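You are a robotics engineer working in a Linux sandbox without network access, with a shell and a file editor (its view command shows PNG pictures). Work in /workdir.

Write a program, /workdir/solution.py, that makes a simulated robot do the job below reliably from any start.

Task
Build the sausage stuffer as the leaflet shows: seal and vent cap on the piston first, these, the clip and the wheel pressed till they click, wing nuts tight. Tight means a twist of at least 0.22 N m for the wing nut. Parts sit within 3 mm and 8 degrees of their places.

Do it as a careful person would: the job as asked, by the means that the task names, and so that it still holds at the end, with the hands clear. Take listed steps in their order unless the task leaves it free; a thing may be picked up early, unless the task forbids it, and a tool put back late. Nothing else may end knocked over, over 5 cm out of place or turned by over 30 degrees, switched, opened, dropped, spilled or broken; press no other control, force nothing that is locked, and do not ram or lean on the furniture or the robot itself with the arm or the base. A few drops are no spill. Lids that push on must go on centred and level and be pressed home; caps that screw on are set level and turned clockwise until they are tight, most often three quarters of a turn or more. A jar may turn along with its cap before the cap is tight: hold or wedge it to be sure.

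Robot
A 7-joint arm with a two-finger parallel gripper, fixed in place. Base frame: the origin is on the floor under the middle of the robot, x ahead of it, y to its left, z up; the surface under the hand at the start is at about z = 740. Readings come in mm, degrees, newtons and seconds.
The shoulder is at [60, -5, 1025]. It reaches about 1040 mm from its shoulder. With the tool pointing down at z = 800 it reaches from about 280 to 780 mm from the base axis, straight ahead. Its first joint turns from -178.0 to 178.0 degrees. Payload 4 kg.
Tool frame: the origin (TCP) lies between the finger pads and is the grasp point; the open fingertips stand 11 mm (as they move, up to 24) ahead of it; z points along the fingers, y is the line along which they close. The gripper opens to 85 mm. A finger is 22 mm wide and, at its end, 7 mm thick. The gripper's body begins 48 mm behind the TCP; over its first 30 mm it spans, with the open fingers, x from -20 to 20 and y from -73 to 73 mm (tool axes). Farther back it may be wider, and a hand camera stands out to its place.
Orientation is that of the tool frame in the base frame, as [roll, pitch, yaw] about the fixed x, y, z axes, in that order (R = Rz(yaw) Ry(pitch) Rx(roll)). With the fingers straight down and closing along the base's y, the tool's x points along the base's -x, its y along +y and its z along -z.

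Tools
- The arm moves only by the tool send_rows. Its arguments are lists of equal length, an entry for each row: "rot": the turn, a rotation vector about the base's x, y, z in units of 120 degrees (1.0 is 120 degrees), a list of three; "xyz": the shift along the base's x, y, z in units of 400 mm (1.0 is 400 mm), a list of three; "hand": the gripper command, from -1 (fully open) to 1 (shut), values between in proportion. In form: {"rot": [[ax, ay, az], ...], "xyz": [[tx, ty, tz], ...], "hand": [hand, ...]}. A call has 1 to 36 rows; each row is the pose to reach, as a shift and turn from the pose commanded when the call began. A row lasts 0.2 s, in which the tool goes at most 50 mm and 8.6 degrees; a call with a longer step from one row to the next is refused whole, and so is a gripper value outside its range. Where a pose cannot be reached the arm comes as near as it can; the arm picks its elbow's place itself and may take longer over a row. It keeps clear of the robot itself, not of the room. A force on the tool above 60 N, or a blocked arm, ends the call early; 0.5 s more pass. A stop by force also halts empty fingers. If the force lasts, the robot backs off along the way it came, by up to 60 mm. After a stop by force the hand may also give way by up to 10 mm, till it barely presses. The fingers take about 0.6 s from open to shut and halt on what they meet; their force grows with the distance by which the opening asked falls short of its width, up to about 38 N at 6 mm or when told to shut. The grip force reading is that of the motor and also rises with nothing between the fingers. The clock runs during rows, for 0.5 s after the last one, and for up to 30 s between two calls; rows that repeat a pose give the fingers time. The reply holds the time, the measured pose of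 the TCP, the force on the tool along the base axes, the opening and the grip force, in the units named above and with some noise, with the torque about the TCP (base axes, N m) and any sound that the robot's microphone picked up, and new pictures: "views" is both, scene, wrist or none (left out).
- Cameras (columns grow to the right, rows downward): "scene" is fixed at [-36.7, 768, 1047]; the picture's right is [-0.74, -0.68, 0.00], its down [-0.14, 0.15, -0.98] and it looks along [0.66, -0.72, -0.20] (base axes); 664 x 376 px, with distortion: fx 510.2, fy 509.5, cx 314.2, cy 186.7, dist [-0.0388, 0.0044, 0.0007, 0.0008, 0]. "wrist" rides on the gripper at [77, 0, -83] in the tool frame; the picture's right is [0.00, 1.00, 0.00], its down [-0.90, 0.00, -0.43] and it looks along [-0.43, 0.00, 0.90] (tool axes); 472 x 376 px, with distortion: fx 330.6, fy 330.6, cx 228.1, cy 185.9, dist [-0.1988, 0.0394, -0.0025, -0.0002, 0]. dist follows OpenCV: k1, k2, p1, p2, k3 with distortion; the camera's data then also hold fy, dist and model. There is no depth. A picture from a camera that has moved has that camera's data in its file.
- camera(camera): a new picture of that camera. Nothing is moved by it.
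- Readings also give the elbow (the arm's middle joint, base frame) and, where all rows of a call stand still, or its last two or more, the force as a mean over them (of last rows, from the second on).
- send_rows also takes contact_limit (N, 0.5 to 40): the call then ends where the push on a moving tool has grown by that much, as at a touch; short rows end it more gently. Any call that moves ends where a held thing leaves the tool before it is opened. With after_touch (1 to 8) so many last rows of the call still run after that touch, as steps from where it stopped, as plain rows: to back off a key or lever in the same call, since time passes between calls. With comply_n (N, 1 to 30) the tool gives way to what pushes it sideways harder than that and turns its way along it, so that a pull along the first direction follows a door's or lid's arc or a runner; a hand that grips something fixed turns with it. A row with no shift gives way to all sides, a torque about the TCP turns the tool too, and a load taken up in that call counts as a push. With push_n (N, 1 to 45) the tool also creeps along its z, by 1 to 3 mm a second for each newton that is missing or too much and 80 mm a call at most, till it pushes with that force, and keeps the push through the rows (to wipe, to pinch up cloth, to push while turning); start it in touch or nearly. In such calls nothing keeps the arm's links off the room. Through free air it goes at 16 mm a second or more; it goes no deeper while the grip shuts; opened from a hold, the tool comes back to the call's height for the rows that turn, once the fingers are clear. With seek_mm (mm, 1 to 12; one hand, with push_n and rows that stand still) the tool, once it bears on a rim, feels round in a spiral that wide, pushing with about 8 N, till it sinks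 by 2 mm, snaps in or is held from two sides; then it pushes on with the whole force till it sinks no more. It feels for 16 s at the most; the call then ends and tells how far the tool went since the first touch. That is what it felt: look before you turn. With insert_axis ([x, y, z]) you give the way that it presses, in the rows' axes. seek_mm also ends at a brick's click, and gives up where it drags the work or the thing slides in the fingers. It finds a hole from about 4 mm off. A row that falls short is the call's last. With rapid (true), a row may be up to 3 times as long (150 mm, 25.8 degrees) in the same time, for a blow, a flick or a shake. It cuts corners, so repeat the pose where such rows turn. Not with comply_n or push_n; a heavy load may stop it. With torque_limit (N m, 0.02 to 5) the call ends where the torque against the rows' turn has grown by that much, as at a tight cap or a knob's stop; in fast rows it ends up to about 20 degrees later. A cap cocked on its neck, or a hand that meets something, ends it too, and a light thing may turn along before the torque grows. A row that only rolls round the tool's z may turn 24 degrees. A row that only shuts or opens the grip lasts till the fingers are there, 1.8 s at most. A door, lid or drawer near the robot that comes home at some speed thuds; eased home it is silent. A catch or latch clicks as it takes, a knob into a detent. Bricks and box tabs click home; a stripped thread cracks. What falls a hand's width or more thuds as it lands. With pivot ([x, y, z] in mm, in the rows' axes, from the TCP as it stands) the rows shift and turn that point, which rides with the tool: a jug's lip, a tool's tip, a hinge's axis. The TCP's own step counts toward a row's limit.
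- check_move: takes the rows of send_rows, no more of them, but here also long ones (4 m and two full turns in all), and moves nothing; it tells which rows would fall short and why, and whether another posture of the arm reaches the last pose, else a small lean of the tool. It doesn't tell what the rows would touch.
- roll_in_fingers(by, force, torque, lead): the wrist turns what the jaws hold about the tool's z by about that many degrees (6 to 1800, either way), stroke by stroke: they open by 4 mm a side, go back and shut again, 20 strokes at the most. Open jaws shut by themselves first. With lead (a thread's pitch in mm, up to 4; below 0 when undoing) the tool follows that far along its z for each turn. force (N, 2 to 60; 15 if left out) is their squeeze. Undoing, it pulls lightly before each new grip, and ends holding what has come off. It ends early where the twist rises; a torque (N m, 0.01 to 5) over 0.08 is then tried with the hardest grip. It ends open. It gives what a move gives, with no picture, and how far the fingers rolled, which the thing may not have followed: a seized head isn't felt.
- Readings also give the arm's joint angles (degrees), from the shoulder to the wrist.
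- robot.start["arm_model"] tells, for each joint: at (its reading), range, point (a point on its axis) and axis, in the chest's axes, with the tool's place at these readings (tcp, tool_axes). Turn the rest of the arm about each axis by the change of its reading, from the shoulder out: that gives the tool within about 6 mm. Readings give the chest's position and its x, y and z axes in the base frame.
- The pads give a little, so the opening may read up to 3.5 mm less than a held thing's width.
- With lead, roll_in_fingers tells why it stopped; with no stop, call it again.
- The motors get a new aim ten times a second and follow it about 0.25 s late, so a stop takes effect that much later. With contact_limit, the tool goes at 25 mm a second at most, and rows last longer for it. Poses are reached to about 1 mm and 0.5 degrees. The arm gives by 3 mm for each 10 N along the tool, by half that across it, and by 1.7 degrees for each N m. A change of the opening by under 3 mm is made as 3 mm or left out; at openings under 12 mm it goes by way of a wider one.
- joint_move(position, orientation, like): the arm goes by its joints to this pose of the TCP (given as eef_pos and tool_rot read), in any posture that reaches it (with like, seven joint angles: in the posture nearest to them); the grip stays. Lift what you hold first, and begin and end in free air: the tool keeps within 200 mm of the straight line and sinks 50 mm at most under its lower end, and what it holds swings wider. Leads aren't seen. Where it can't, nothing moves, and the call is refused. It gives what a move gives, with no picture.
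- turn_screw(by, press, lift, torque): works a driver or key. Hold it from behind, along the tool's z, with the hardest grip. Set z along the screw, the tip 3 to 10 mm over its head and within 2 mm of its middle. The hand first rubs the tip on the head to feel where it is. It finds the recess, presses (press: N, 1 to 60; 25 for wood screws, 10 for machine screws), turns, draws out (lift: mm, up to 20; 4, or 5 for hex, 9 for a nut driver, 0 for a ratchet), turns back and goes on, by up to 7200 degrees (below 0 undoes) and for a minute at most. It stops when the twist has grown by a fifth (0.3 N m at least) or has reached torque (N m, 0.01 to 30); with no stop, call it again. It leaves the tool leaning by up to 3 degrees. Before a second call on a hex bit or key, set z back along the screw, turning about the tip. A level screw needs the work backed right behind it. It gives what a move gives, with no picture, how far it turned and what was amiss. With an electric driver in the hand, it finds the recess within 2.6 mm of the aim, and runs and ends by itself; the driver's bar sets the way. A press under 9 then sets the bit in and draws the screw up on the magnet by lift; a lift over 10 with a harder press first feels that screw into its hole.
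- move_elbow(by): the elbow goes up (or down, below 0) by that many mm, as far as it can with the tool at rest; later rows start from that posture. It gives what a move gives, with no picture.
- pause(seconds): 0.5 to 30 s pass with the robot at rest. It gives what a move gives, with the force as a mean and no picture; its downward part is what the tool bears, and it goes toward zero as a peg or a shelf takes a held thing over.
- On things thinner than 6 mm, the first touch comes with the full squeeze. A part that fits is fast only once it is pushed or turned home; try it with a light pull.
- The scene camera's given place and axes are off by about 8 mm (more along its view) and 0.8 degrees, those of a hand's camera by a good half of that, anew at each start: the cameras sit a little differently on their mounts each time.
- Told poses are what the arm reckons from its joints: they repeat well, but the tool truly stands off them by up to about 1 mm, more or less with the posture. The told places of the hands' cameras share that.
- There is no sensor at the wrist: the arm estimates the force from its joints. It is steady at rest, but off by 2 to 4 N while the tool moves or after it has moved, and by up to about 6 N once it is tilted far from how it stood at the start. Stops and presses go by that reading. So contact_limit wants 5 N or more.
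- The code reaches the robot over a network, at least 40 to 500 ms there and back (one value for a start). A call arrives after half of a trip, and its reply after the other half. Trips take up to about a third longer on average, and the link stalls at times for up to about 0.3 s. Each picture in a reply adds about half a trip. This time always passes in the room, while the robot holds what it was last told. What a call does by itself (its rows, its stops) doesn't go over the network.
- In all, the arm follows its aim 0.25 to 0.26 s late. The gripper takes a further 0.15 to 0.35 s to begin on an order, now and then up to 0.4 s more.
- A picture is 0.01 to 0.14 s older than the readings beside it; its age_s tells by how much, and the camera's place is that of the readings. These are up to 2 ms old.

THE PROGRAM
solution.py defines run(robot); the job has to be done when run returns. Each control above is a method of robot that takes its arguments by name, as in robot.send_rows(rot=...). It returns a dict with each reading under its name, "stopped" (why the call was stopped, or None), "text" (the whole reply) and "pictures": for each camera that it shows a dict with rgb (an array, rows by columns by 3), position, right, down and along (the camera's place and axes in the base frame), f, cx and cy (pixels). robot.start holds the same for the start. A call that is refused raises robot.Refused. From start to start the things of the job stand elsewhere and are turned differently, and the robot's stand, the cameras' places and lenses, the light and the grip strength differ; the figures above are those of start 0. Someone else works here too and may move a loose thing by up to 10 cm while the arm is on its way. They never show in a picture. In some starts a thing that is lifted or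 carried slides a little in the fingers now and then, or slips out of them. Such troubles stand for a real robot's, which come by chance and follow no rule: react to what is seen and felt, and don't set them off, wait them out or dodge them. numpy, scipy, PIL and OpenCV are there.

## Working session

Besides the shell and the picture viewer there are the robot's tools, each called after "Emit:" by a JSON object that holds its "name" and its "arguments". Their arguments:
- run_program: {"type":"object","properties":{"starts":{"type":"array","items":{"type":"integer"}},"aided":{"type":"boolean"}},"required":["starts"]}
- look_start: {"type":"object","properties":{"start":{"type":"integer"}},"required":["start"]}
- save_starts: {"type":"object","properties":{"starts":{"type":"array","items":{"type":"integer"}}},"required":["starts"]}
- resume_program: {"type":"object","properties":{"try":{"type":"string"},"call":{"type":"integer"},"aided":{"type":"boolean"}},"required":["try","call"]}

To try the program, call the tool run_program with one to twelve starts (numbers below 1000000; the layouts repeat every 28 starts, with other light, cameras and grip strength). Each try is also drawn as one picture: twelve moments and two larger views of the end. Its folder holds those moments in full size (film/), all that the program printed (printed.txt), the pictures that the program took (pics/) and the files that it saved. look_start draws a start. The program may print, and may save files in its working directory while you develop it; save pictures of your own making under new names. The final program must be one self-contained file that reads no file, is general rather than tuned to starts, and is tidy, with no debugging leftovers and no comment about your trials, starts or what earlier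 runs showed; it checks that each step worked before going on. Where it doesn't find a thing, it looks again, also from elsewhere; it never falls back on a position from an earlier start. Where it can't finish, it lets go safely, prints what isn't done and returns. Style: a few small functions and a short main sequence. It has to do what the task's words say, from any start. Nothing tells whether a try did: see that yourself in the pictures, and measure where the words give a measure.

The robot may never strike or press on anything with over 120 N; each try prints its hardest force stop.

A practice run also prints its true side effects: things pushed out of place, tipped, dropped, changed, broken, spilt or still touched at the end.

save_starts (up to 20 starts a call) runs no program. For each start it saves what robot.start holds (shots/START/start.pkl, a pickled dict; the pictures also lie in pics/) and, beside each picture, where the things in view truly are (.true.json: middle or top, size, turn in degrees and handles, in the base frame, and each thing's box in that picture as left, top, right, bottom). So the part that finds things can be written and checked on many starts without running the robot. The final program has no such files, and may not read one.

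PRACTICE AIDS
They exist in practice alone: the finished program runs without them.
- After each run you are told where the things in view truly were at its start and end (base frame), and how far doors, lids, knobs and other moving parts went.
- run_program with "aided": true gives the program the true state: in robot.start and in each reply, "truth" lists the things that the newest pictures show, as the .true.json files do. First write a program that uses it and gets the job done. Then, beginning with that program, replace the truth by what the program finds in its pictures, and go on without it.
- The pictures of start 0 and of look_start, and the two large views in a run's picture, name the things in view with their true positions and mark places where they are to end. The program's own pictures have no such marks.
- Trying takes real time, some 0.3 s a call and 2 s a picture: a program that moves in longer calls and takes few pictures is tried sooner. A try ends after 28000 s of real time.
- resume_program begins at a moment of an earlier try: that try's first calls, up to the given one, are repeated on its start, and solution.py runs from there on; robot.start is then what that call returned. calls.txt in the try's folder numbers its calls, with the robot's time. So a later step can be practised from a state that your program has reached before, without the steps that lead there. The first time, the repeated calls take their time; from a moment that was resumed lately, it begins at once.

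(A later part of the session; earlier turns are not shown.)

```bash
cd /workdir; cat > dev/base.py <<'E'
import numpy as np, cv2, pickle, time
from scipy.spatial.transform import Rotation as Rot
Z=np.array([0,0,1.])
def unit(v):
    v=np.asarray(v,float); return v/np.linalg.norm(v)
def rz(a): return Rot.from_euler('z',a,degrees=True).as_matrix()
def rv(ax,a): return Rot.from_rotvec(unit(ax)*np.radians(a)).as_matrix()
DOWN=np.array([[-1.,0,0],[0,1,0],[0,0,-1]])
def down(yaw=0,pitch=0):
    "pitch>0: fingers lean away from the camera side (forward)"
    return rz(yaw)@rv([0,1,0],-pitch)@DOWN
CAMP=np.array([77,0,-83.]); CAMA=np.array([-0.4304,0,0.9027])
class Arm:
    def __init__(s,robot):
        s.r=robot; s.last=robot.start; s.sync(); s.hand=-1. if s.last['finger_gap']>80 else 1.; s.log=[]
    def meas(s):
        return np.array(s.last['eef_pos'],float), Rot.from_euler('xyz',s.last['tool_rot'],degrees=True).as_matrix()
    def sync(s): s.p,s.R=s.meas()
    def rows(s,poses,hands=None,**kw):
        hands=hands or [s.hand]*len(poses)
        out=s.r.send_rows(rot=[list(Rot.from_matrix(R@s.R.T).as_rotvec(degrees=True)/120) for p,R in poses],xyz=[list((p-s.p)/400) for p,R in poses],hand=list(hands),**kw)
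        s.last=out; s.hand=hands[-1]
        if out['stopped'] or any(k in kw for k in('push_n','comply_n')): s.sync()
        else: s.p,s.R=poses[-1]
        if out['stopped']: print('STOP',out['stopped'])
        return out
    def path(s,p,R,step=45,turn=8,p0=None,R0=None):
        p0=s.p if p0 is None else p0; R0=s.R if R0 is None else R0
        w=Rot.from_matrix(R@R0.T).as_rotvec()
        n=int(max(1,np.ceil(np.linalg.norm(p-p0)/step),np.ceil(np.degrees(np.linalg.norm(w))/turn)))
        return [(p0+(p-p0)*k/n,Rot.from_rotvec(w*k/n).as_matrix()@R0) for k in range(1,n+1)]
    def move(s,p=None,R=None,step=45,turn=8,settle=0,**kw):
        p=s.p if p is None else np.array(p,float); R=s.R if R is None else R
        P=s.path(p,R,step,turn)+[(p,R)]*settle
        while len(P)>36:
            o=s.rows(P[:36]); P=P[36:]
            if o['stopped']: return o
        return s.rows(P,**kw)
    def grip(s,gap,n=2,**kw):
        return s.rows([(s.p,s.R)]*n,[float(np.clip(1-2*gap/85,-1,1))]*n,**kw)
    def look(s,target,dist,yaw=0,pitch=0,views='wrist'):
        R=down(yaw,pitch); c=np.array(target,float)-R@CAMA*dist
        return s.move(c-R@CAMP,R,settle=2,views=views)
    def show(s,tag=''):
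        o=s.last; print(tag,'t',o['t'],'pos',o['eef_pos'],'rot',o['tool_rot'],'F',o['contact_force'],'T',o['ft_torque'],'gap',o['finger_gap'],'gf',o['gripper_force'],'stop',o['stopped'],{k:v for k,v in o.items() if k not in KNOWN})
KNOWN={'t','eef_pos','tool_rot','contact_force','ft_torque','finger_gap','gripper_force','stopped','text','pictures','truth','joint angles','elbow','chest position','chest axes','arm_model'}
def truth(o,name):
    return [t for t in o['truth'] if t['name']==name]
E
cat > dev/e1.py <<'E'
def run(robot):
    a=Arm(robot)
    print(robot.start['truth'] if 'truth' in robot.start else None)
    print([m for m in dir(robot) if not m.startswith('_')])
    a.move([450,194,1067])
    # leaflet face
    o=a.look([850,194,880],430,0,85,views='both'); a.show(); print(o['text'])
    for z,x in ((950,880),(870,820)):
        for y in (340,245,150,55):
            o=a.look([x,y,z],215,0,72); a.show()
E
cat dev/base.py dev/e1.py > solution.py
```

```text
(no output)
```

Emit:
{"name": "run_program", "arguments": {"starts": [11], "aided": true}}

```text
start 11: the program ran to its end; ended at 22 s after 10 calls; force stops 1, the hardest at 60 N; side effects: stuffer base is still touched; picture: runs/004_start11/film.png
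truly, at the start (base frame, mm): stuffer stand middle [601.0, 199.0, 824.0], turned -107.0 degrees; stuffer barrel middle [636.0, 439.0, 797.0], turned 137.0 degrees; stuffing nozzle middle [436.0, 134.0, 751.0], turned -91.0 degrees; stuffer piston middle [654.0, 31.0, 822.0], turned -140.0 degrees; stuffer crosshead middle [488.0, -21.0, 751.0], turned -122.0 degrees; nozzle clip middle [525.0, 381.0, 748.0], turned 175.0 degrees; piston seal middle [458.0, 315.0, 745.0], turned -53.0 degrees; vent cap middle [381.0, -147.0, 746.0], turned 116.0 degrees; wing nut middle [383.0, 397.0, 750.0], turned 135.0 degrees; wing nut middle [378.0, 21.0, 750.0], turned 113.0 degrees; hand wheel middle [753.0, -82.0, 752.0], turned 52.0 degrees; leaflet middle [854.0, 197.0, 873.0], turned -89.0 degrees
truly, at the end (base frame, mm): stuffer stand middle [653.0, 46.0, 836.0], turned 174.0 degrees; stuffer barrel middle [636.0, 439.0, 797.0], turned 137.0 degrees; stuffing nozzle middle [436.0, 134.0, 751.0], turned -91.0 degrees; stuffer piston middle [651.0, -30.0, 822.0], turned -152.0 degrees; stuffer crosshead middle [488.0, -21.0, 751.0], turned -122.0 degrees; nozzle clip middle [525.0, 381.0, 748.0], turned 175.0 degrees; piston seal middle [458.0, 315.0, 745.0], turned -53.0 degrees; vent cap middle [381.0, -147.0, 746.0], turned 116.0 degrees; wing nut middle [383.0, 397.0, 750.0], turned 135.0 degrees; wing nut middle [378.0, 21.0, 750.0], turned 113.0 degrees; hand wheel middle [753.0, -82.0, 752.0], turned 52.0 degrees; leaflet middle [854.0, 197.0, 873.0], turned -89.0 degrees; orange sprouting tier middle [641.0, -264.0, 761.0], turned 11.0 degrees; yellow sprouting tier middle [466.0, -240.0, 761.0], turned 61.0 degrees
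149.1]
joints allow a turn about the tool's z of: [170.0, -290.0]
chest position: [-0.2, -0.1, 1024.8]
chest axes: [[1.0, 0.0, 0.0], [0.0, 1.0, 0.0], [0.0, 0.0, 1.0]]
stops so far: 1, the hardest at 60 N
stopped in row 12: the force on the tool passed its limit at 60 N (the readings are from after the stop); the commanded pose is now the measured one
 t 8.3 pos [769.7, 339.0, 970.1] rot [-179.3, 72.3, -179.4] F [-0.6, 0.5, 0.4] T [-0.29, 0.08, 0.08] gap 85.3 gf 0.0 stop None {'mean force': [-0.52, 0.88, 0.51], "joints allow a turn about the tool's z of": [280.0, -230.0], 'stops so far': '1, the hardest at 60 N'}
 t 10.1 pos [769.3, 244.0, 969.9] rot [-179.3, 72.2, -179.4] F [-0.9, 1.4, 0.6] T [-0.24, 0.13, -0.24] gap 85.3 gf 0.0 stop None {'mean force': [-0.93, 1.14, 0.82], "joints allow a turn about the tool's z of": [290.0, -220.0], 'stops so far': '1, the hardest at 60 N'}
 t 11.9 pos [769.4, 148.7, 969.3] rot [-179.3, 72.3, -179.4] F [0.1, 2.8, 0.8] T [-0.43, 0.1, -0.41] gap 85.3 gf 0.1 stop None {'mean force': [0.01, 2.57, 0.45], "joints allow a turn about the tool's z of": [300.0, -210.0], 'stops so far': '1, the hardest at 60 N'}
 t 13.7 pos [769.6, 54.3, 970.1] rot [-179.2, 72.3, -179.4] F [-0.9, 0.7, 0.8] T [-0.26, 0.12, 0.11] gap 85.3 gf 0.1 stop None {'mean force': [-0.89, 0.61, 0.88], "joints allow a turn about the tool's z of": [320.0, -180.0], 'stops so far': '1, the hardest at 60 N'}
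 t 16.3 pos [709.8, 339.3, 890.1] rot [-179.2, 72.2, -179.3] F [-1.8, 1.9, -0.3] T [-0.16, -0.21, -0.35] gap 85.3 gf 0.0 stop None {'mean force': [-0.2, -0.26, 3.04], "joints allow a turn about the tool's z of": [270.0, -240.0], 'stops so far': '1, the hardest at 60 N'}
 t 18.1 pos [708.7, 245.7, 889.7] rot [-179.3, 72.3, -179.5] F [-0.2, 4.7, 0.8] T [-0.34, 0.15, -0.23] gap 84.8 gf 0.0 stop None {'mean force': [1.31, 5.61, 1.77], "joints allow a turn about the tool's z of": [270.0, -240.0], 'stops so far': '1, the hardest at 60 N'}
 t 19.9 pos [709.5, 152.2, 890.1] rot [-179.3, 72.3, -179.1] F [1.0, 7.1, 2.0] T [-0.36, 0.33, -0.44] gap 85.3 gf 0.0 stop None {'mean force': [1.15, 7.38, 2.13], "joints allow a turn about the tool's z of": [270.0, -230.0], 'stops so far': '1, the hardest at 60 N'}
 t 21.8 pos [710.6, 61.2, 898.1] rot [-179.6, 72.7, -179.9] F [-1.6, 10.7, 11.2] T [-0.49, 0.26, -0.86] gap 84.8 gf 0.2 stop None {'mean force': [-1.35, 10.41, 11.66], "joints allow a turn about the tool's z of": [290.0, -190.0], 'stops so far': '1, the hardest at 60 N'}
```

```bash
cd /workdir; ls runs/004_start11 runs/004_start11/*/; cat runs/004_start11/calls.txt; head -c 6000 runs/004_start11/printed.txt | tail -c 3000
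```

```text
runs/004_start11:
calls.txt
film
film.png
pics
printed.txt
solution.py

runs/004_start11/film/:
00_0s.png
01_0s.png
02_5s.png
03_5s.png
04_5s.png
05_12s.png
06_12s.png
07_18s.png
08_18s.png
09_18s.png
10_22s.png
11_22s.png

runs/004_start11/pics/:
000_scene.json
000_scene.png
000_wrist.json
000_wrist.png
002_scene.json
002_scene.png
002_wrist.json
002_wrist.png
003_wrist.json
003_wrist.png
004_wrist.json
004_wrist.png
005_wrist.json
005_wrist.png
007_wrist.json
007_wrist.png
008_wrist.json
008_wrist.png
009_wrist.json
009_wrist.png
011_wrist.json
011_wrist.png
012_wrist.json
012_wrist.png
1 1.0 s send_rows
2 5.3 s send_rows
3 8.3 s send_rows
4 10.1 s send_rows
5 11.9 s send_rows
6 13.7 s send_rows
7 16.3 s send_rows
8 18.1 s send_rows
9 19.9 s send_rows
10 21.8 s send_rows
ow a turn about the tool's z of": [170.0, -290.0], 'stops so far': '1, the hardest at 60 N', 'stopped in row 12': 'the force on the tool passed its limit at 60 N (the readings are from after the stop); the commanded pose is now the measured one'}
t: 5.3
eef_pos: [531.1, 195.3, 815.5]
tool_rot: [177.8, 79.3, 178.3]
contact_force: [-0.8, 1.0, 2.3]
ft_torque: [-0.19, 0.17, -0.02]
finger_gap: 85.3
gripper_force: 0.0
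joint angles: [45.0, 72.9, -4.5, 135.1, 133.1, 101.8, -17.6]
elbow: [348.1, 279.9, 1149.1]
joints allow a turn about the tool's z of: [170.0, -290.0]
chest position: [-0.2, -0.1, 1024.8]
chest axes: [[1.0, 0.0, 0.0], [0.0, 1.0, 0.0], [0.0, 0.0, 1.0]]
stops so far: 1, the hardest at 60 N
stopped in row 12: the force on the tool passed its limit at 60 N (the readings are from after the stop); the commanded pose is now the measured one
 t 8.3 pos [769.7, 339.0, 970.1] rot [-179.3, 72.3, -179.4] F [-0.6, 0.5, 0.4] T [-0.29, 0.08, 0.08] gap 85.3 gf 0.0 stop None {'mean force': [-0.52, 0.88, 0.51], "joints allow a turn about the tool's z of": [280.0, -230.0], 'stops so far': '1, the hardest at 60 N'}
 t 10.1 pos [769.3, 244.0, 969.9] rot [-179.3, 72.2, -179.4] F [-0.9, 1.4, 0.6] T [-0.24, 0.13, -0.24] gap 85.3 gf 0.0 stop None {'mean force': [-0.93, 1.14, 0.82], "joints allow a turn about the tool's z of": [290.0, -220.0], 'stops so far': '1, the hardest at 60 N'}
 t 11.9 pos [769.4, 148.7, 969.3] rot [-179.3, 72.3, -179.4] F [0.1, 2.8, 0.8] T [-0.43, 0.1, -0.41] gap 85.3 gf 0.1 stop None {'mean force': [0.01, 2.57, 0.45], "joints allow a turn about the tool's z of": [300.0, -210.0], 'stops so far': '1, the hardest at 60 N'}
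 t 13.7 pos [769.6, 54.3, 970.1] rot [-179.2, 72.3, -179.4] F [-0.9, 0.7, 0.8] T [-0.26, 0.12, 0.11] gap 85.3 gf 0.1 stop None {'mean force': [-0.89, 0.61, 0.88], "joints allow a turn about the tool's z of": [320.0, -180.0], 'stops so far': '1, the hardest at 60 N'}
 t 16.3 pos [709.8, 339.3, 890.1] rot [-179.2, 72.2, -179.3] F [-1.8, 1.9, -0.3] T [-0.16, -0.21, -0.35] gap 85.3 gf 0.0 stop None {'mean force': [-0.2, -0.26, 3.04], "joints allow a turn about the tool's z of": [270.0, -240.0], 'stops so far': '1, the hardest at 60 N'}
 t 18.1 pos [708.7, 245.7, 889.7] rot [-179.3, 72.3, -179.5] F [-0.2, 4.7, 0.8] T [-0.34, 0.15, -0.23] gap 84.8 gf 0.0 stop None {'mean force': [1.31, 5.61, 1.77], "joints allow a turn about the tool's z of": [270.0, -240.0], 'stops so far': '1, the hardest at 60 N'}
 t 19.9 pos [709.5, 152.2, 890.1] rot [-179.3, 72.3, -179.1] F [1.0, 7.1, 2.0] T [-0.36, 0.33, -0.44] gap 85.3 gf 0.0 stop None {'mean force': [1.15, 7.38, 2.13], "joints allow a turn about the tool's z of": [270.0, -230.0], 'stops so far': '1, the hardest at 60 N'}
 t 21.8 pos [710.6, 61.2, 898.1] rot [-179.6, 72.7, -179.9] F [-1.6, 10.7, 11.2] T [-0.49, 0.26, -0.86] gap 84.8 gf 0.2 stop None {'mean force': [-1.35, 10.41, 11.66], "joints allow a turn about the tool's z of": [290.0, -190.0], 'stops so far': '1, the hardest at 60 N'}
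```

View /workdir/runs/004_start11/film.png

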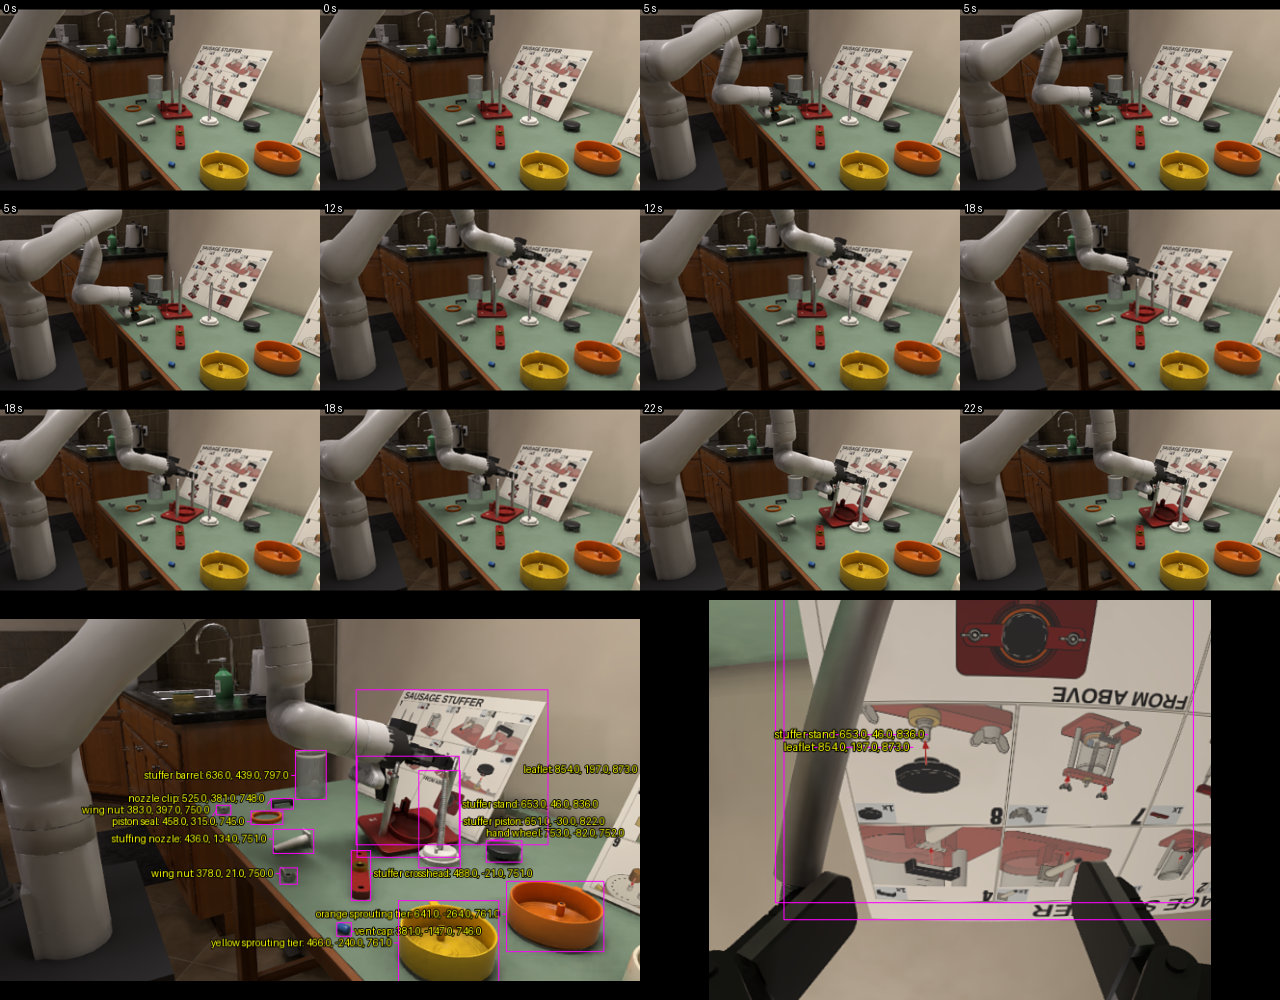

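```bash
cd /workdir; cat > dev/m.py <<'E'
import sys,cv2,numpy as np
# m.py out cols scale [rot] files...
out,cols,sc=sys.argv[1],int(sys.argv[2]),float(sys.argv[3]); fs=sys.argv[4:]
rot=fs[0]=='rot'
if rot: fs=fs[1:]
ims=[]
for f in fs:
    im=cv2.imread(f)
    if rot: im=im[::-1,::-1].copy()
    im=cv2.resize(im,None,fx=sc,fy=sc,interpolation=cv2.INTER_CUBIC if sc>1 else cv2.INTER_AREA)
    cv2.putText(im,f.split('/')[-1][:-4],(4,16),0,0.5,(0,255,255),1); ims.append(im)
H=max(i.shape[0] for i in ims);W=max(i.shape[1] for i in ims)
ims=[np.pad(i,((0,H-i.shape[0]),(0,W-i.shape[1]),(0,0))) for i in ims]
while len(ims)%cols: ims.append(np.zeros_like(ims[0]))
cv2.imwrite(out,np.vstack([np.hstack(ims[i:i+cols]) for i in range(0,len(ims),cols)]))
E
python3 dev/m.py tmp/a.png 3 1.3 rot runs/004_start11/pics/{003,004,005,007,008,009,011,012}_wrist.png
```

```text
(no output)
```

View /workdir/tmp/a.png

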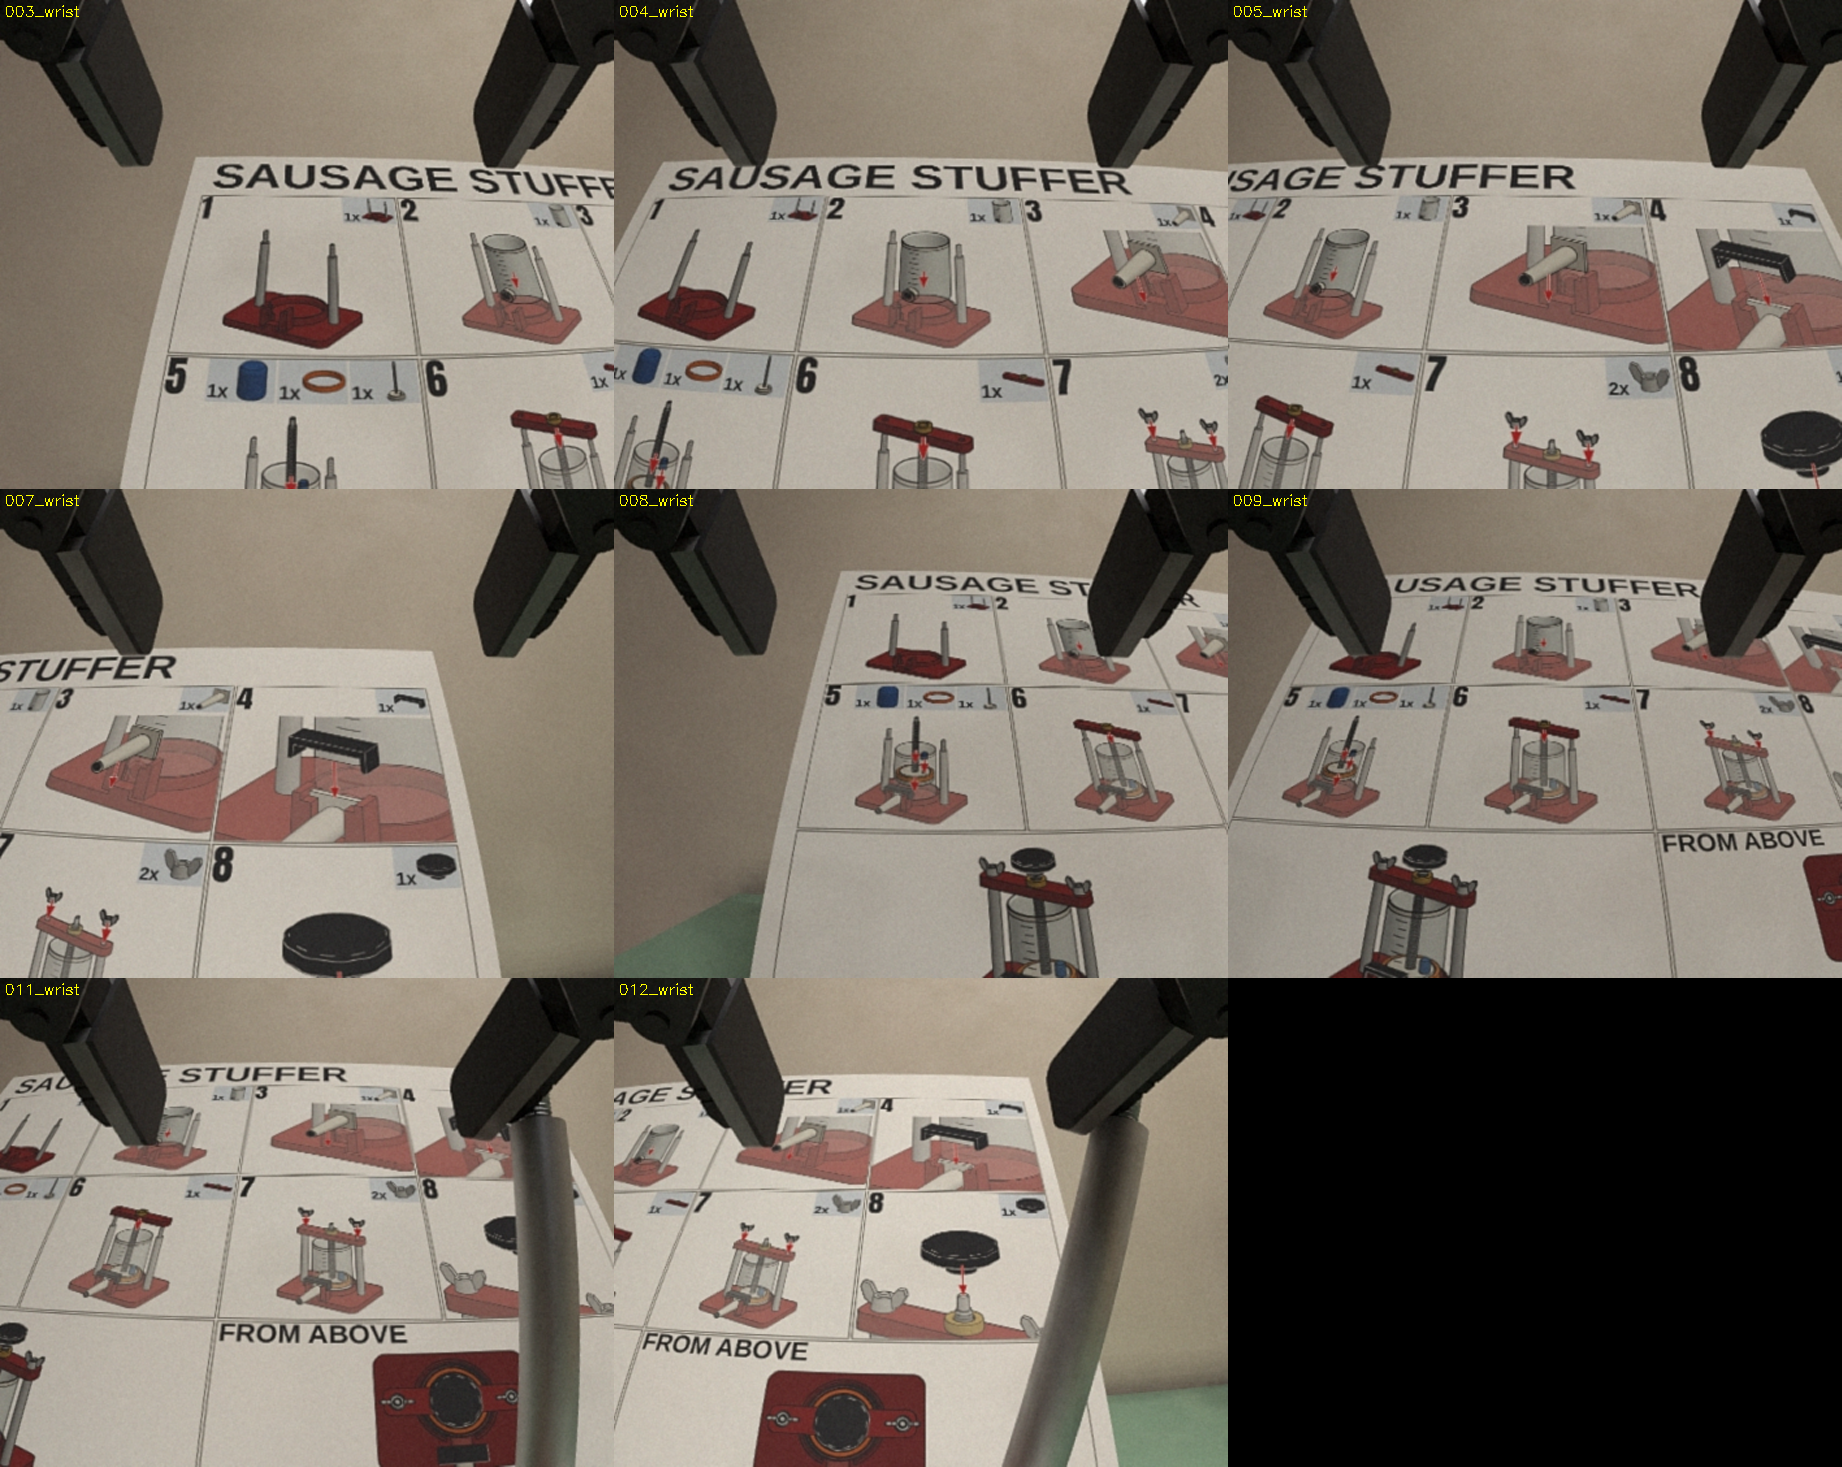

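```bash
cd /workdir; cat > dev/e2.py <<'E'
def run(robot):
    a=Arm(robot)
    c=robot.start['pictures']['scene']; print({k:v for k,v in c.items() if k!='rgb'})
    d=c['along'].copy(); az=np.degrees(np.arctan2(d[1],d[0]))
    p=c['position']+d*520; p[2]=max(p[2]-60,960); print(p,az)
    a.move([p[0],p[1],1090]); 
    a.move(p,down(az),settle=2,views='scene'); a.show()
    a.grip(30,3,views='scene'); a.show()
    a.grip(0,3,views='both'); a.show()
    a.move(p,down(az-90),settle=2,views='scene'); a.show()
    a.move(p,down(az+90),settle=2,views='scene'); a.show()
    for g in (85,70,60,50,40,30,20,15,10,5,0):
        a.grip(g,3); a.show(g)
E
cat dev/base.py dev/e2.py > solution.py; python3 - <<'E'
import pickle
for s in range(28):
    c=pickle.load(open(f'/workdir/shots/{s}/start.pkl','rb'))['pictures']
    print(s,(c['scene']['position']+520*c['scene']['along']).round(),c['scene']['along'], c['wrist']['cx'],c['wrist']['dist'])
E
```

```text
0 [307. 393. 941.] [ 0.6615 -0.7218 -0.2036] 228.1 [-0.1988  0.0394 -0.0025 -0.0002  0.    ]
1 [458. 492. 987.] [ 0.2986 -0.8775 -0.3752] 228.1 [-0.1988  0.0394 -0.0025 -0.0002  0.    ]
2 [  28.  680. 1017.] [ 0.6297 -0.7427 -0.2278] 228.1 [-0.1988  0.0394 -0.0025 -0.0002  0.    ]
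3 [352. 602. 988.] [ 0.2764 -0.9123 -0.3023] 228.1 [-0.1988  0.0394 -0.0025 -0.0002  0.    ]
4 [ 331.  -68. 1003.] [ 0.2578  0.8064 -0.5322] 228.1 [-0.1988  0.0394 -0.0025 -0.0002  0.    ]
5 [429. -59. 977.] [ 0.3056  0.8863 -0.3479] 228.1 [-0.1988  0.0394 -0.0025 -0.0002  0.    ]
6 [245. 598. 972.] [ 0.6212 -0.7347 -0.2727] 228.1 [-0.1988  0.0394 -0.0025 -0.0002  0.    ]
7 [ 412.  550. 1028.] [ 0.3918 -0.8255 -0.4063] 228.1 [-0.1988  0.0394 -0.0025 -0.0002  0.    ]
8 [347. 584. 970.] [ 0.3347 -0.8983 -0.2849] 228.1 [-0.1988  0.0394 -0.0025 -0.0002  0.    ]
9 [ 396.   73. 1008.] [ 0.4204  0.7909 -0.4447] 228.1 [-0.1988  0.0394 -0.0025 -0.0002  0.    ]
10 [ 395.  868. 1134.] [ 0.2297 -0.8913 -0.3909] 228.1 [-0.1988  0.0394 -0.0025 -0.0002  0.    ]
11 [ 333. -139.  944.] [ 0.4278  0.8557 -0.2912] 228.1 [-0.1988  0.0394 -0.0025 -0.0002  0.    ]
12 [355.  59. 990.] [ 0.4566  0.7547 -0.4711] 228.1 [-0.1988  0.0394 -0.0025 -0.0002  0.    ]
13 [436. 119. 962.] [ 0.3805  0.7826 -0.4926] 228.1 [-0.1988  0.0394 -0.0025 -0.0002  0.    ]
14 [382. 136. 990.] [ 0.3532  0.8551 -0.3795] 228.1 [-0.1988  0.0394 -0.0025 -0.0002  0.    ]
15 [285.  83. 992.] [ 0.4601  0.8218 -0.3361] 228.1 [-0.1988  0.0394 -0.0025 -0.0002  0.    ]
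16 [ 291.  556. 1025.] [ 0.6577 -0.6249 -0.4207] 228.1 [-0.1988  0.0394 -0.0025 -0.0002  0.    ]
17 [ 417. -121.  986.] [ 0.2914  0.8944 -0.3395] 228.1 [-0.1988  0.0394 -0.0025 -0.0002  0.    ]
18 [ 236.  565. 1021.] [ 0.5724 -0.7001 -0.4268] 228.1 [-0.1988  0.0394 -0.0025 -0.0002  0.    ]
19 [ 270.  572. 1015.] [ 0.5993 -0.7085 -0.3725] 228.1 [-0.1988  0.0394 -0.0025 -0.0002  0.    ]
20 [ 332. -167.  979.] [ 0.5671  0.7823 -0.2576] 228.1 [-0.1988  0.0394 -0.0025 -0.0002  0.    ]
21 [405.  24. 962.] [ 0.3327  0.8612 -0.3843] 228.1 [-0.1988  0.0394 -0.0025 -0.0002  0.    ]
22 [386. 620. 976.] [ 0.2059 -0.933  -0.2952] 228.1 [-0.1988  0.0394 -0.0025 -0.0002  0.    ]
23 [319. 573. 956.] [ 0.2081 -0.9417 -0.2645] 228.1 [-0.1988  0.0394 -0.0025 -0.0002  0.    ]
24 [413. -40. 936.] [ 0.1882  0.9479 -0.257 ] 228.1 [-0.1988  0.0394 -0.0025 -0.0002  0.    ]
25 [ 356.  826. 1040.] [ 0.4512 -0.855  -0.2556] 228.1 [-0.1988  0.0394 -0.0025 -0.0002  0.    ]
26 [346.  -0. 968.] [ 0.478   0.8273 -0.2951] 228.1 [-0.1988  0.0394 -0.0025 -0.0002  0.    ]
27 [ 366.   84. 1014.] [ 0.306   0.8204 -0.4831] 228.1 [-0.1988  0.0394 -0.0025 -0.0002  0.    ]
```

Emit:
{"name": "run_program", "arguments": {"starts": [24], "aided": true}}

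```text
start 24: the program ran to its end; ended at 44 s after 17 calls; force stops 0; side effects: none; picture: runs/005_start24/film.png
truly, at the start (base frame, mm): stuffer stand middle [598.0, 252.0, 824.0], turned -97.0 degrees; stuffer barrel middle [591.0, 475.0, 797.0], turned -50.0 degrees; stuffing nozzle middle [441.0, 330.0, 751.0], turned -51.0 degrees; stuffer piston middle [704.0, 19.0, 822.0], turned -136.0 degrees; stuffer crosshead middle [454.0, 176.0, 751.0], turned 123.0 degrees; nozzle clip middle [523.0, 409.0, 748.0], turned -164.0 degrees; piston seal middle [484.0, 526.0, 745.0], turned 86.0 degrees; vent cap middle [513.0, -54.0, 746.0], turned 30.0 degrees; wing nut middle [381.0, 146.0, 750.0], turned -51.0 degrees; wing nut middle [409.0, 73.0, 750.0], turned -69.0 degrees; hand wheel middle [526.0, 41.0, 752.0], turned -167.0 degrees
truly, at the end (base frame, mm): stuffer stand middle [598.0, 252.0, 824.0], turned -97.0 degrees; stuffer barrel middle [591.0, 475.0, 797.0], turned -50.0 degrees; stuffing nozzle middle [441.0, 330.0, 751.0], turned -51.0 degrees; stuffer piston middle [704.0, 19.0, 822.0], turned -136.0 degrees; stuffer crosshead middle [454.0, 176.0, 751.0], turned 123.0 degrees; nozzle clip middle [523.0, 409.0, 748.0], turned -164.0 degrees; piston seal middle [484.0, 526.0, 745.0], turned 86.0 degrees; vent cap middle [513.0, -54.0, 746.0], turned 30.0 degrees; wing nut middle [381.0, 146.0, 750.0], turned -51.0 degrees; wing nut middle [409.0, 73.0, 750.0], turned -69.0 degrees; hand wheel middle [526.0, 41.0, 752.0], turned -167.0 degrees; yellow sprouting tier middle [466.0, -169.0, 761.0], turned 61.0 degrees; orange sprouting tier middle [641.0, -193.0, 761.0], turned 11.0 degrees; wooden lid knob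 middle [418.0, -323.0, 754.0], turned -89.0 degrees
5 t 24.2 pos [412.3, -40.0, 977.9] rot [-179.8, 0.1, -22.6] F [-0.6, 0.2, -0.2] T [-0.09, -0.09, 0.1] gap 84.7 gf 0.0 stop None {'mean force': [-0.64, 0.17, -0.26], "joints allow a turn about the tool's z of": [150.0, -270.0]}
70 t 26.6 pos [412.3, -40.0, 977.9] rot [-179.8, 0.1, -22.6] F [-0.6, 0.2, -0.3] T [-0.09, -0.09, 0.1] gap 69.9 gf 0.0 stop None {'mean force': [-0.65, 0.19, -0.28], "joints allow a turn about the tool's z of": [150.0, -270.0]}
60 t 28.5 pos [412.3, -40.0, 977.9] rot [-179.8, 0.1, -22.6] F [-0.7, 0.2, -0.2] T [-0.08, -0.1, 0.1] gap 60.0 gf 0.0 stop None {'mean force': [-0.68, 0.2, -0.27], "joints allow a turn about the tool's z of": [150.0, -270.0]}
50 t 30.4 pos [412.3, -40.0, 977.9] rot [-179.8, 0.1, -22.6] F [-0.6, 0.2, -0.2] T [-0.08, -0.09, 0.1] gap 50.0 gf 0.0 stop None {'mean force': [-0.69, 0.22, -0.28], "joints allow a turn about the tool's z of": [150.0, -270.0]}
40 t 32.4 pos [412.3, -40.0, 977.9] rot [-179.8, 0.1, -22.6] F [-0.7, 0.2, -0.2] T [-0.08, -0.11, 0.09] gap 40.1 gf 0.1 stop None {'mean force': [-0.69, 0.23, -0.27], "joints allow a turn about the tool's z of": [150.0, -270.0]}
30 t 34.1 pos [412.3, -40.0, 977.9] rot [-179.8, 0.1, -22.6] F [-0.7, 0.3, -0.3] T [-0.09, -0.1, 0.1] gap 30.0 gf 0.0 stop None {'mean force': [-0.69, 0.23, -0.28], "joints allow a turn about the tool's z of": [150.0, -270.0]}
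20 t 36.0 pos [412.3, -40.0, 977.9] rot [-179.8, 0.1, -22.6] F [-0.7, 0.3, -0.3] T [-0.09, -0.1, 0.1] gap 19.9 gf 0.0 stop None {'mean force': [-0.69, 0.24, -0.26], "joints allow a turn about the tool's z of": [150.0, -270.0]}
15 t 38.0 pos [412.3, -40.0, 977.9] rot [-179.8, 0.1, -22.6] F [-0.6, 0.2, -0.2] T [-0.08, -0.1, 0.09] gap 14.8 gf 0.0 stop None {'mean force': [-0.69, 0.22, -0.24], "joints allow a turn about the tool's z of": [150.0, -270.0]}
10 t 39.7 pos [412.3, -40.0, 977.9] rot [-179.8, 0.1, -22.6] F [-0.7, 0.2, -0.3] T [-0.08, -0.1, 0.09] gap 9.7 gf 0.1 stop None {'mean force': [-0.67, 0.23, -0.21], "joints allow a turn about the tool's z of": [150.0, -270.0]}
5 t 41.8 pos [412.3, -40.0, 977.9] rot [-179.8, 0.1, -22.6] F [-0.6, 0.3, -0.2] T [-0.08, -0.1, 0.09] gap 5.1 gf 0.0 stop None {'mean force': [-0.67, 0.24, -0.19], "joints allow a turn about the tool's z of": [150.0, -270.0]}
0 t 43.7 pos [412.3, -40.0, 977.9] rot [-179.8, 0.1, -22.6] F [-0.7, 0.3, -0.2] T [-0.09, -0.1, 0.09] gap 0.0 gf 30.6 stop None {'mean force': [-0.66, 0.25, -0.19], "joints allow a turn about the tool's z of": [150.0, -270.0]}
```

```bash
cd /workdir; head -8 runs/005_start24/printed.txt | cut -c1-600; ls runs/005_start24/pics; python3 dev/m.py tmp/a.png 3 1 $(ls runs/005_start24/pics/*png | grep -v 000_)
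```

```text
{'position': array([ 315. , -533.4, 1069.4]), 'right': array([ 0.9809, -0.1947,  0.    ]), 'down': array([-0.05  , -0.2521, -0.9664]), 'along': array([ 0.1882,  0.9479, -0.257 ]), 'f': 473.4, 'cx': 314.2, 'cy': 186.7, 'fy': 472.8, 'dist': array([-0.0388,  0.0044,  0.0007,  0.0008,  0.    ]), 'model': 'radial', 'age_s': 0.097}
[412.864 -40.492 960.   ] 78.77029575015331
 t 6.5 pos [412.2, -39.7, 977.8] rot [-179.8, 0.3, -112.6] F [-0.6, 0.2, 0.9] T [-0.02, -0.11, 0.04] gap 85.1 gf 0.1 stop None {'out of reach, approached as far as the arm can': 'row 9 (row 9: joint 6, 7 at its end (1 is at the shoulder); short by 5.0 mm and 4.0 degrees)', "joints allow a turn about the tool's z of": [360.0, 0.0]}
 t 9.0 pos [412.0, -39.8, 978.2] rot [-179.8, 0.1, -112.6] F [-0.6, 0.3, 1.2] T [-0.02, -0.12, 0.04] gap 30.4 gf 0.0 stop None {'mean force': [-0.58, 0.3, 1.21], "joints allow a turn about the tool's z of": [360.0, 0.0]}
 t 11.4 pos [412.0, -39.8, 978.2] rot [-179.8, 0.1, -112.6] F [-0.6, 0.3, 1.1] T [-0.03, -0.12, 0.03] gap 0.0 gf 30.5 stop None {'mean force': [-0.55, 0.3, 1.19], "joints allow a turn about the tool's z of": [360.0, 0.0]}
 t 15.5 pos [412.3, -40.0, 978.2] rot [-179.8, 0.2, 157.5] F [-0.3, 0.4, -0.3] T [-0.06, -0.16, 0.07] gap 0.0 gf 30.6 stop None {'mean force': [-0.2, 0.23, -0.42], "joints allow a turn about the tool's z of": [330.0, -90.0]}
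 t 21.7 pos [412.2, -39.9, 977.9] rot [-179.8, 0.1, -22.7] F [-0.7, 0.2, -0.3] T [-0.08, -0.1, 0.09] gap 0.0 gf 31.2 stop None {'mean force': [-0.6, 0.15, -0.32], "joints allow a turn about the tool's z of": [150.0, -270.0]}
85 t 24.2 pos [412.3, -40.0, 977.9] rot [-179.8, 0.1, -22.6] F [-0.6, 0.2, -0.2] T [-0.09, -0.09, 0.1] gap 84.7 gf 0.0 stop None {'mean force': [-0.64, 0.17, -0.26], "joints allow a turn about the tool's z of": [150.0, -270.0]}
000_scene.json
000_scene.png
000_wrist.json
000_wrist.png
002_scene.json
002_scene.png
003_scene.json
003_scene.png
004_scene.json
004_scene.png
004_wrist.json
004_wrist.png
005_scene.json
005_scene.png
006_scene.json
006_scene.png
```

View /workdir/tmp/a.png

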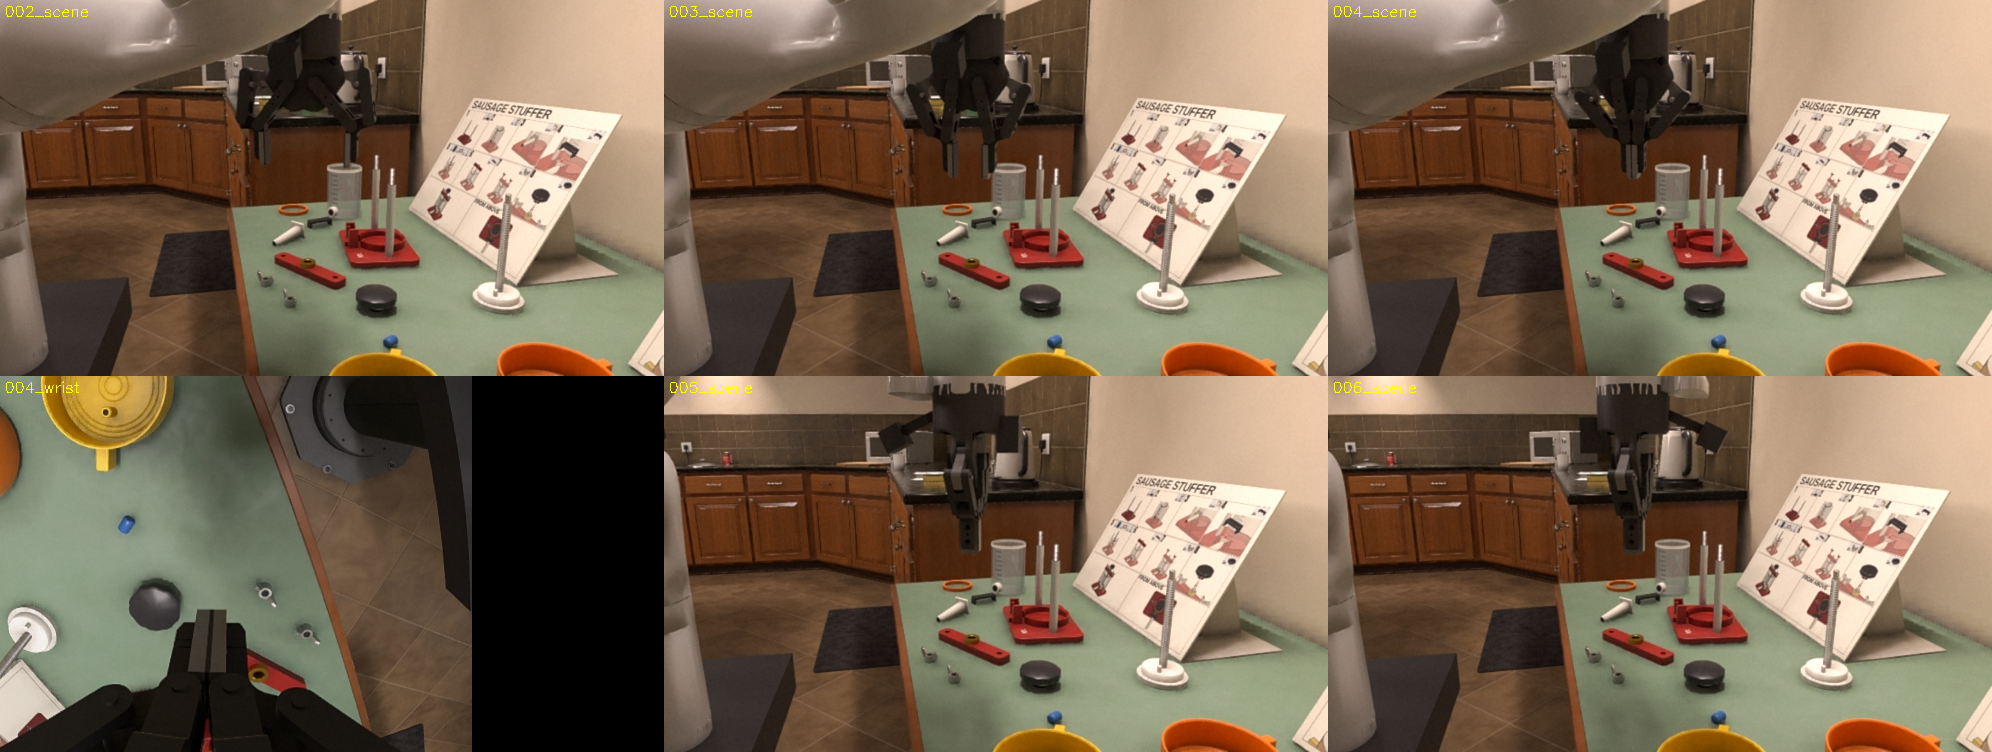

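```bash
cd /workdir; cat > dev/cam.py <<'E'
import json,numpy as np,cv2
from scipy.spatial.transform import Rotation as Rot
def load(f):
    c=json.load(open(f[:-4]+'.json')); c={k:(np.array(v) if isinstance(v,list) else v) for k,v in c.items()}
    c['rgb']=cv2.imread(f)[:,:,::-1].copy(); return c
def proj(c,P):
    q=(np.asarray(P,float)-c['position'])@np.array([c['right'],c['down'],c['along']]).T
    x,y=q[...,0]/q[...,2],q[...,1]/q[...,2]; k1,k2,p1,p2,k3=c['dist']; r=x*x+y*y; g=1+k1*r+k2*r*r
    return np.stack([c['f']*(x*g+2*p1*x*y+p2*(r+2*x*x))+c['cx'],c['fy']*(y*g+p1*(r+2*y*y)+2*p2*x*y)+c['cy']],-1)
def ortho(c,o,u,v,ur,vr,s=4,grid=10,gamma=1):
    U,V=np.meshgrid(np.arange(ur[0],ur[1],1/s),np.arange(vr[0],vr[1],1/s))
    m=proj(c,np.array(o)+U[...,None]*np.array(u)+V[...,None]*np.array(v)).astype(np.float32)
    im=cv2.remap(c['rgb'],m[...,0],m[...,1],cv2.INTER_CUBIC)[:,:,::-1].copy()
    if gamma!=1: im=(255*(im/255.)**gamma).astype(np.uint8)
    if grid:
        ov=im.copy()
        for a in range(int(np.ceil(ur[0]/grid)*grid),int(ur[1]),grid):
            x=int(round((a-ur[0])*s)); cv2.line(ov,(x,0),(x,9999),(255,255,0),1); 
            if a%(2*grid)==0: cv2.putText(im,str(a),(x+1,10),0,.35,(0,255,255));cv2.putText(ov,str(a),(x+1,10),0,.35,(0,255,255))
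        for a in range(int(np.ceil(vr[0]/grid)*grid),int(vr[1]),grid):
            y=int(round((a-vr[0])*s)); cv2.line(ov,(0,y),(9999,y),(255,255,0),1)
            if a%(2*grid)==0: cv2.putText(im,str(a),(1,y-1),0,.35,(0,255,255));cv2.putText(ov,str(a),(1,y-1),0,.35,(0,255,255))
        im=cv2.addWeighted(im,.8,ov,.2,0)
    return im
E
python3 - <<'E'
import sys; sys.path.insert(0,'/workdir/dev')
from cam import *
ims=[]
for f,p,r,ax in (('002',[412.2,-39.7,977.8],[-179.8,.3,-112.6],1),('003',[412.2,-39.7,977.8],[-179.8,.3,-112.6],1),('004',[412.2,-39.7,977.8],[-179.8,.3,-112.6],1),('006',[412.2,-39.9,977.9],[-179.8,.1,-22.7],0)):
    c=load(f'/workdir/runs/005_start24/pics/{f}_scene.png'); R=Rot.from_euler('xyz',r,degrees=True).as_matrix()
    ims.append(ortho(c,p,R[:,ax],R[:,2],(-105,105),(-150,40),3.5,10,.5))
cv2.imwrite('/workdir/tmp/a.png',np.vstack([np.hstack(ims[:2]),np.hstack(ims[2:])]))
E
```

```text
(no output)
```

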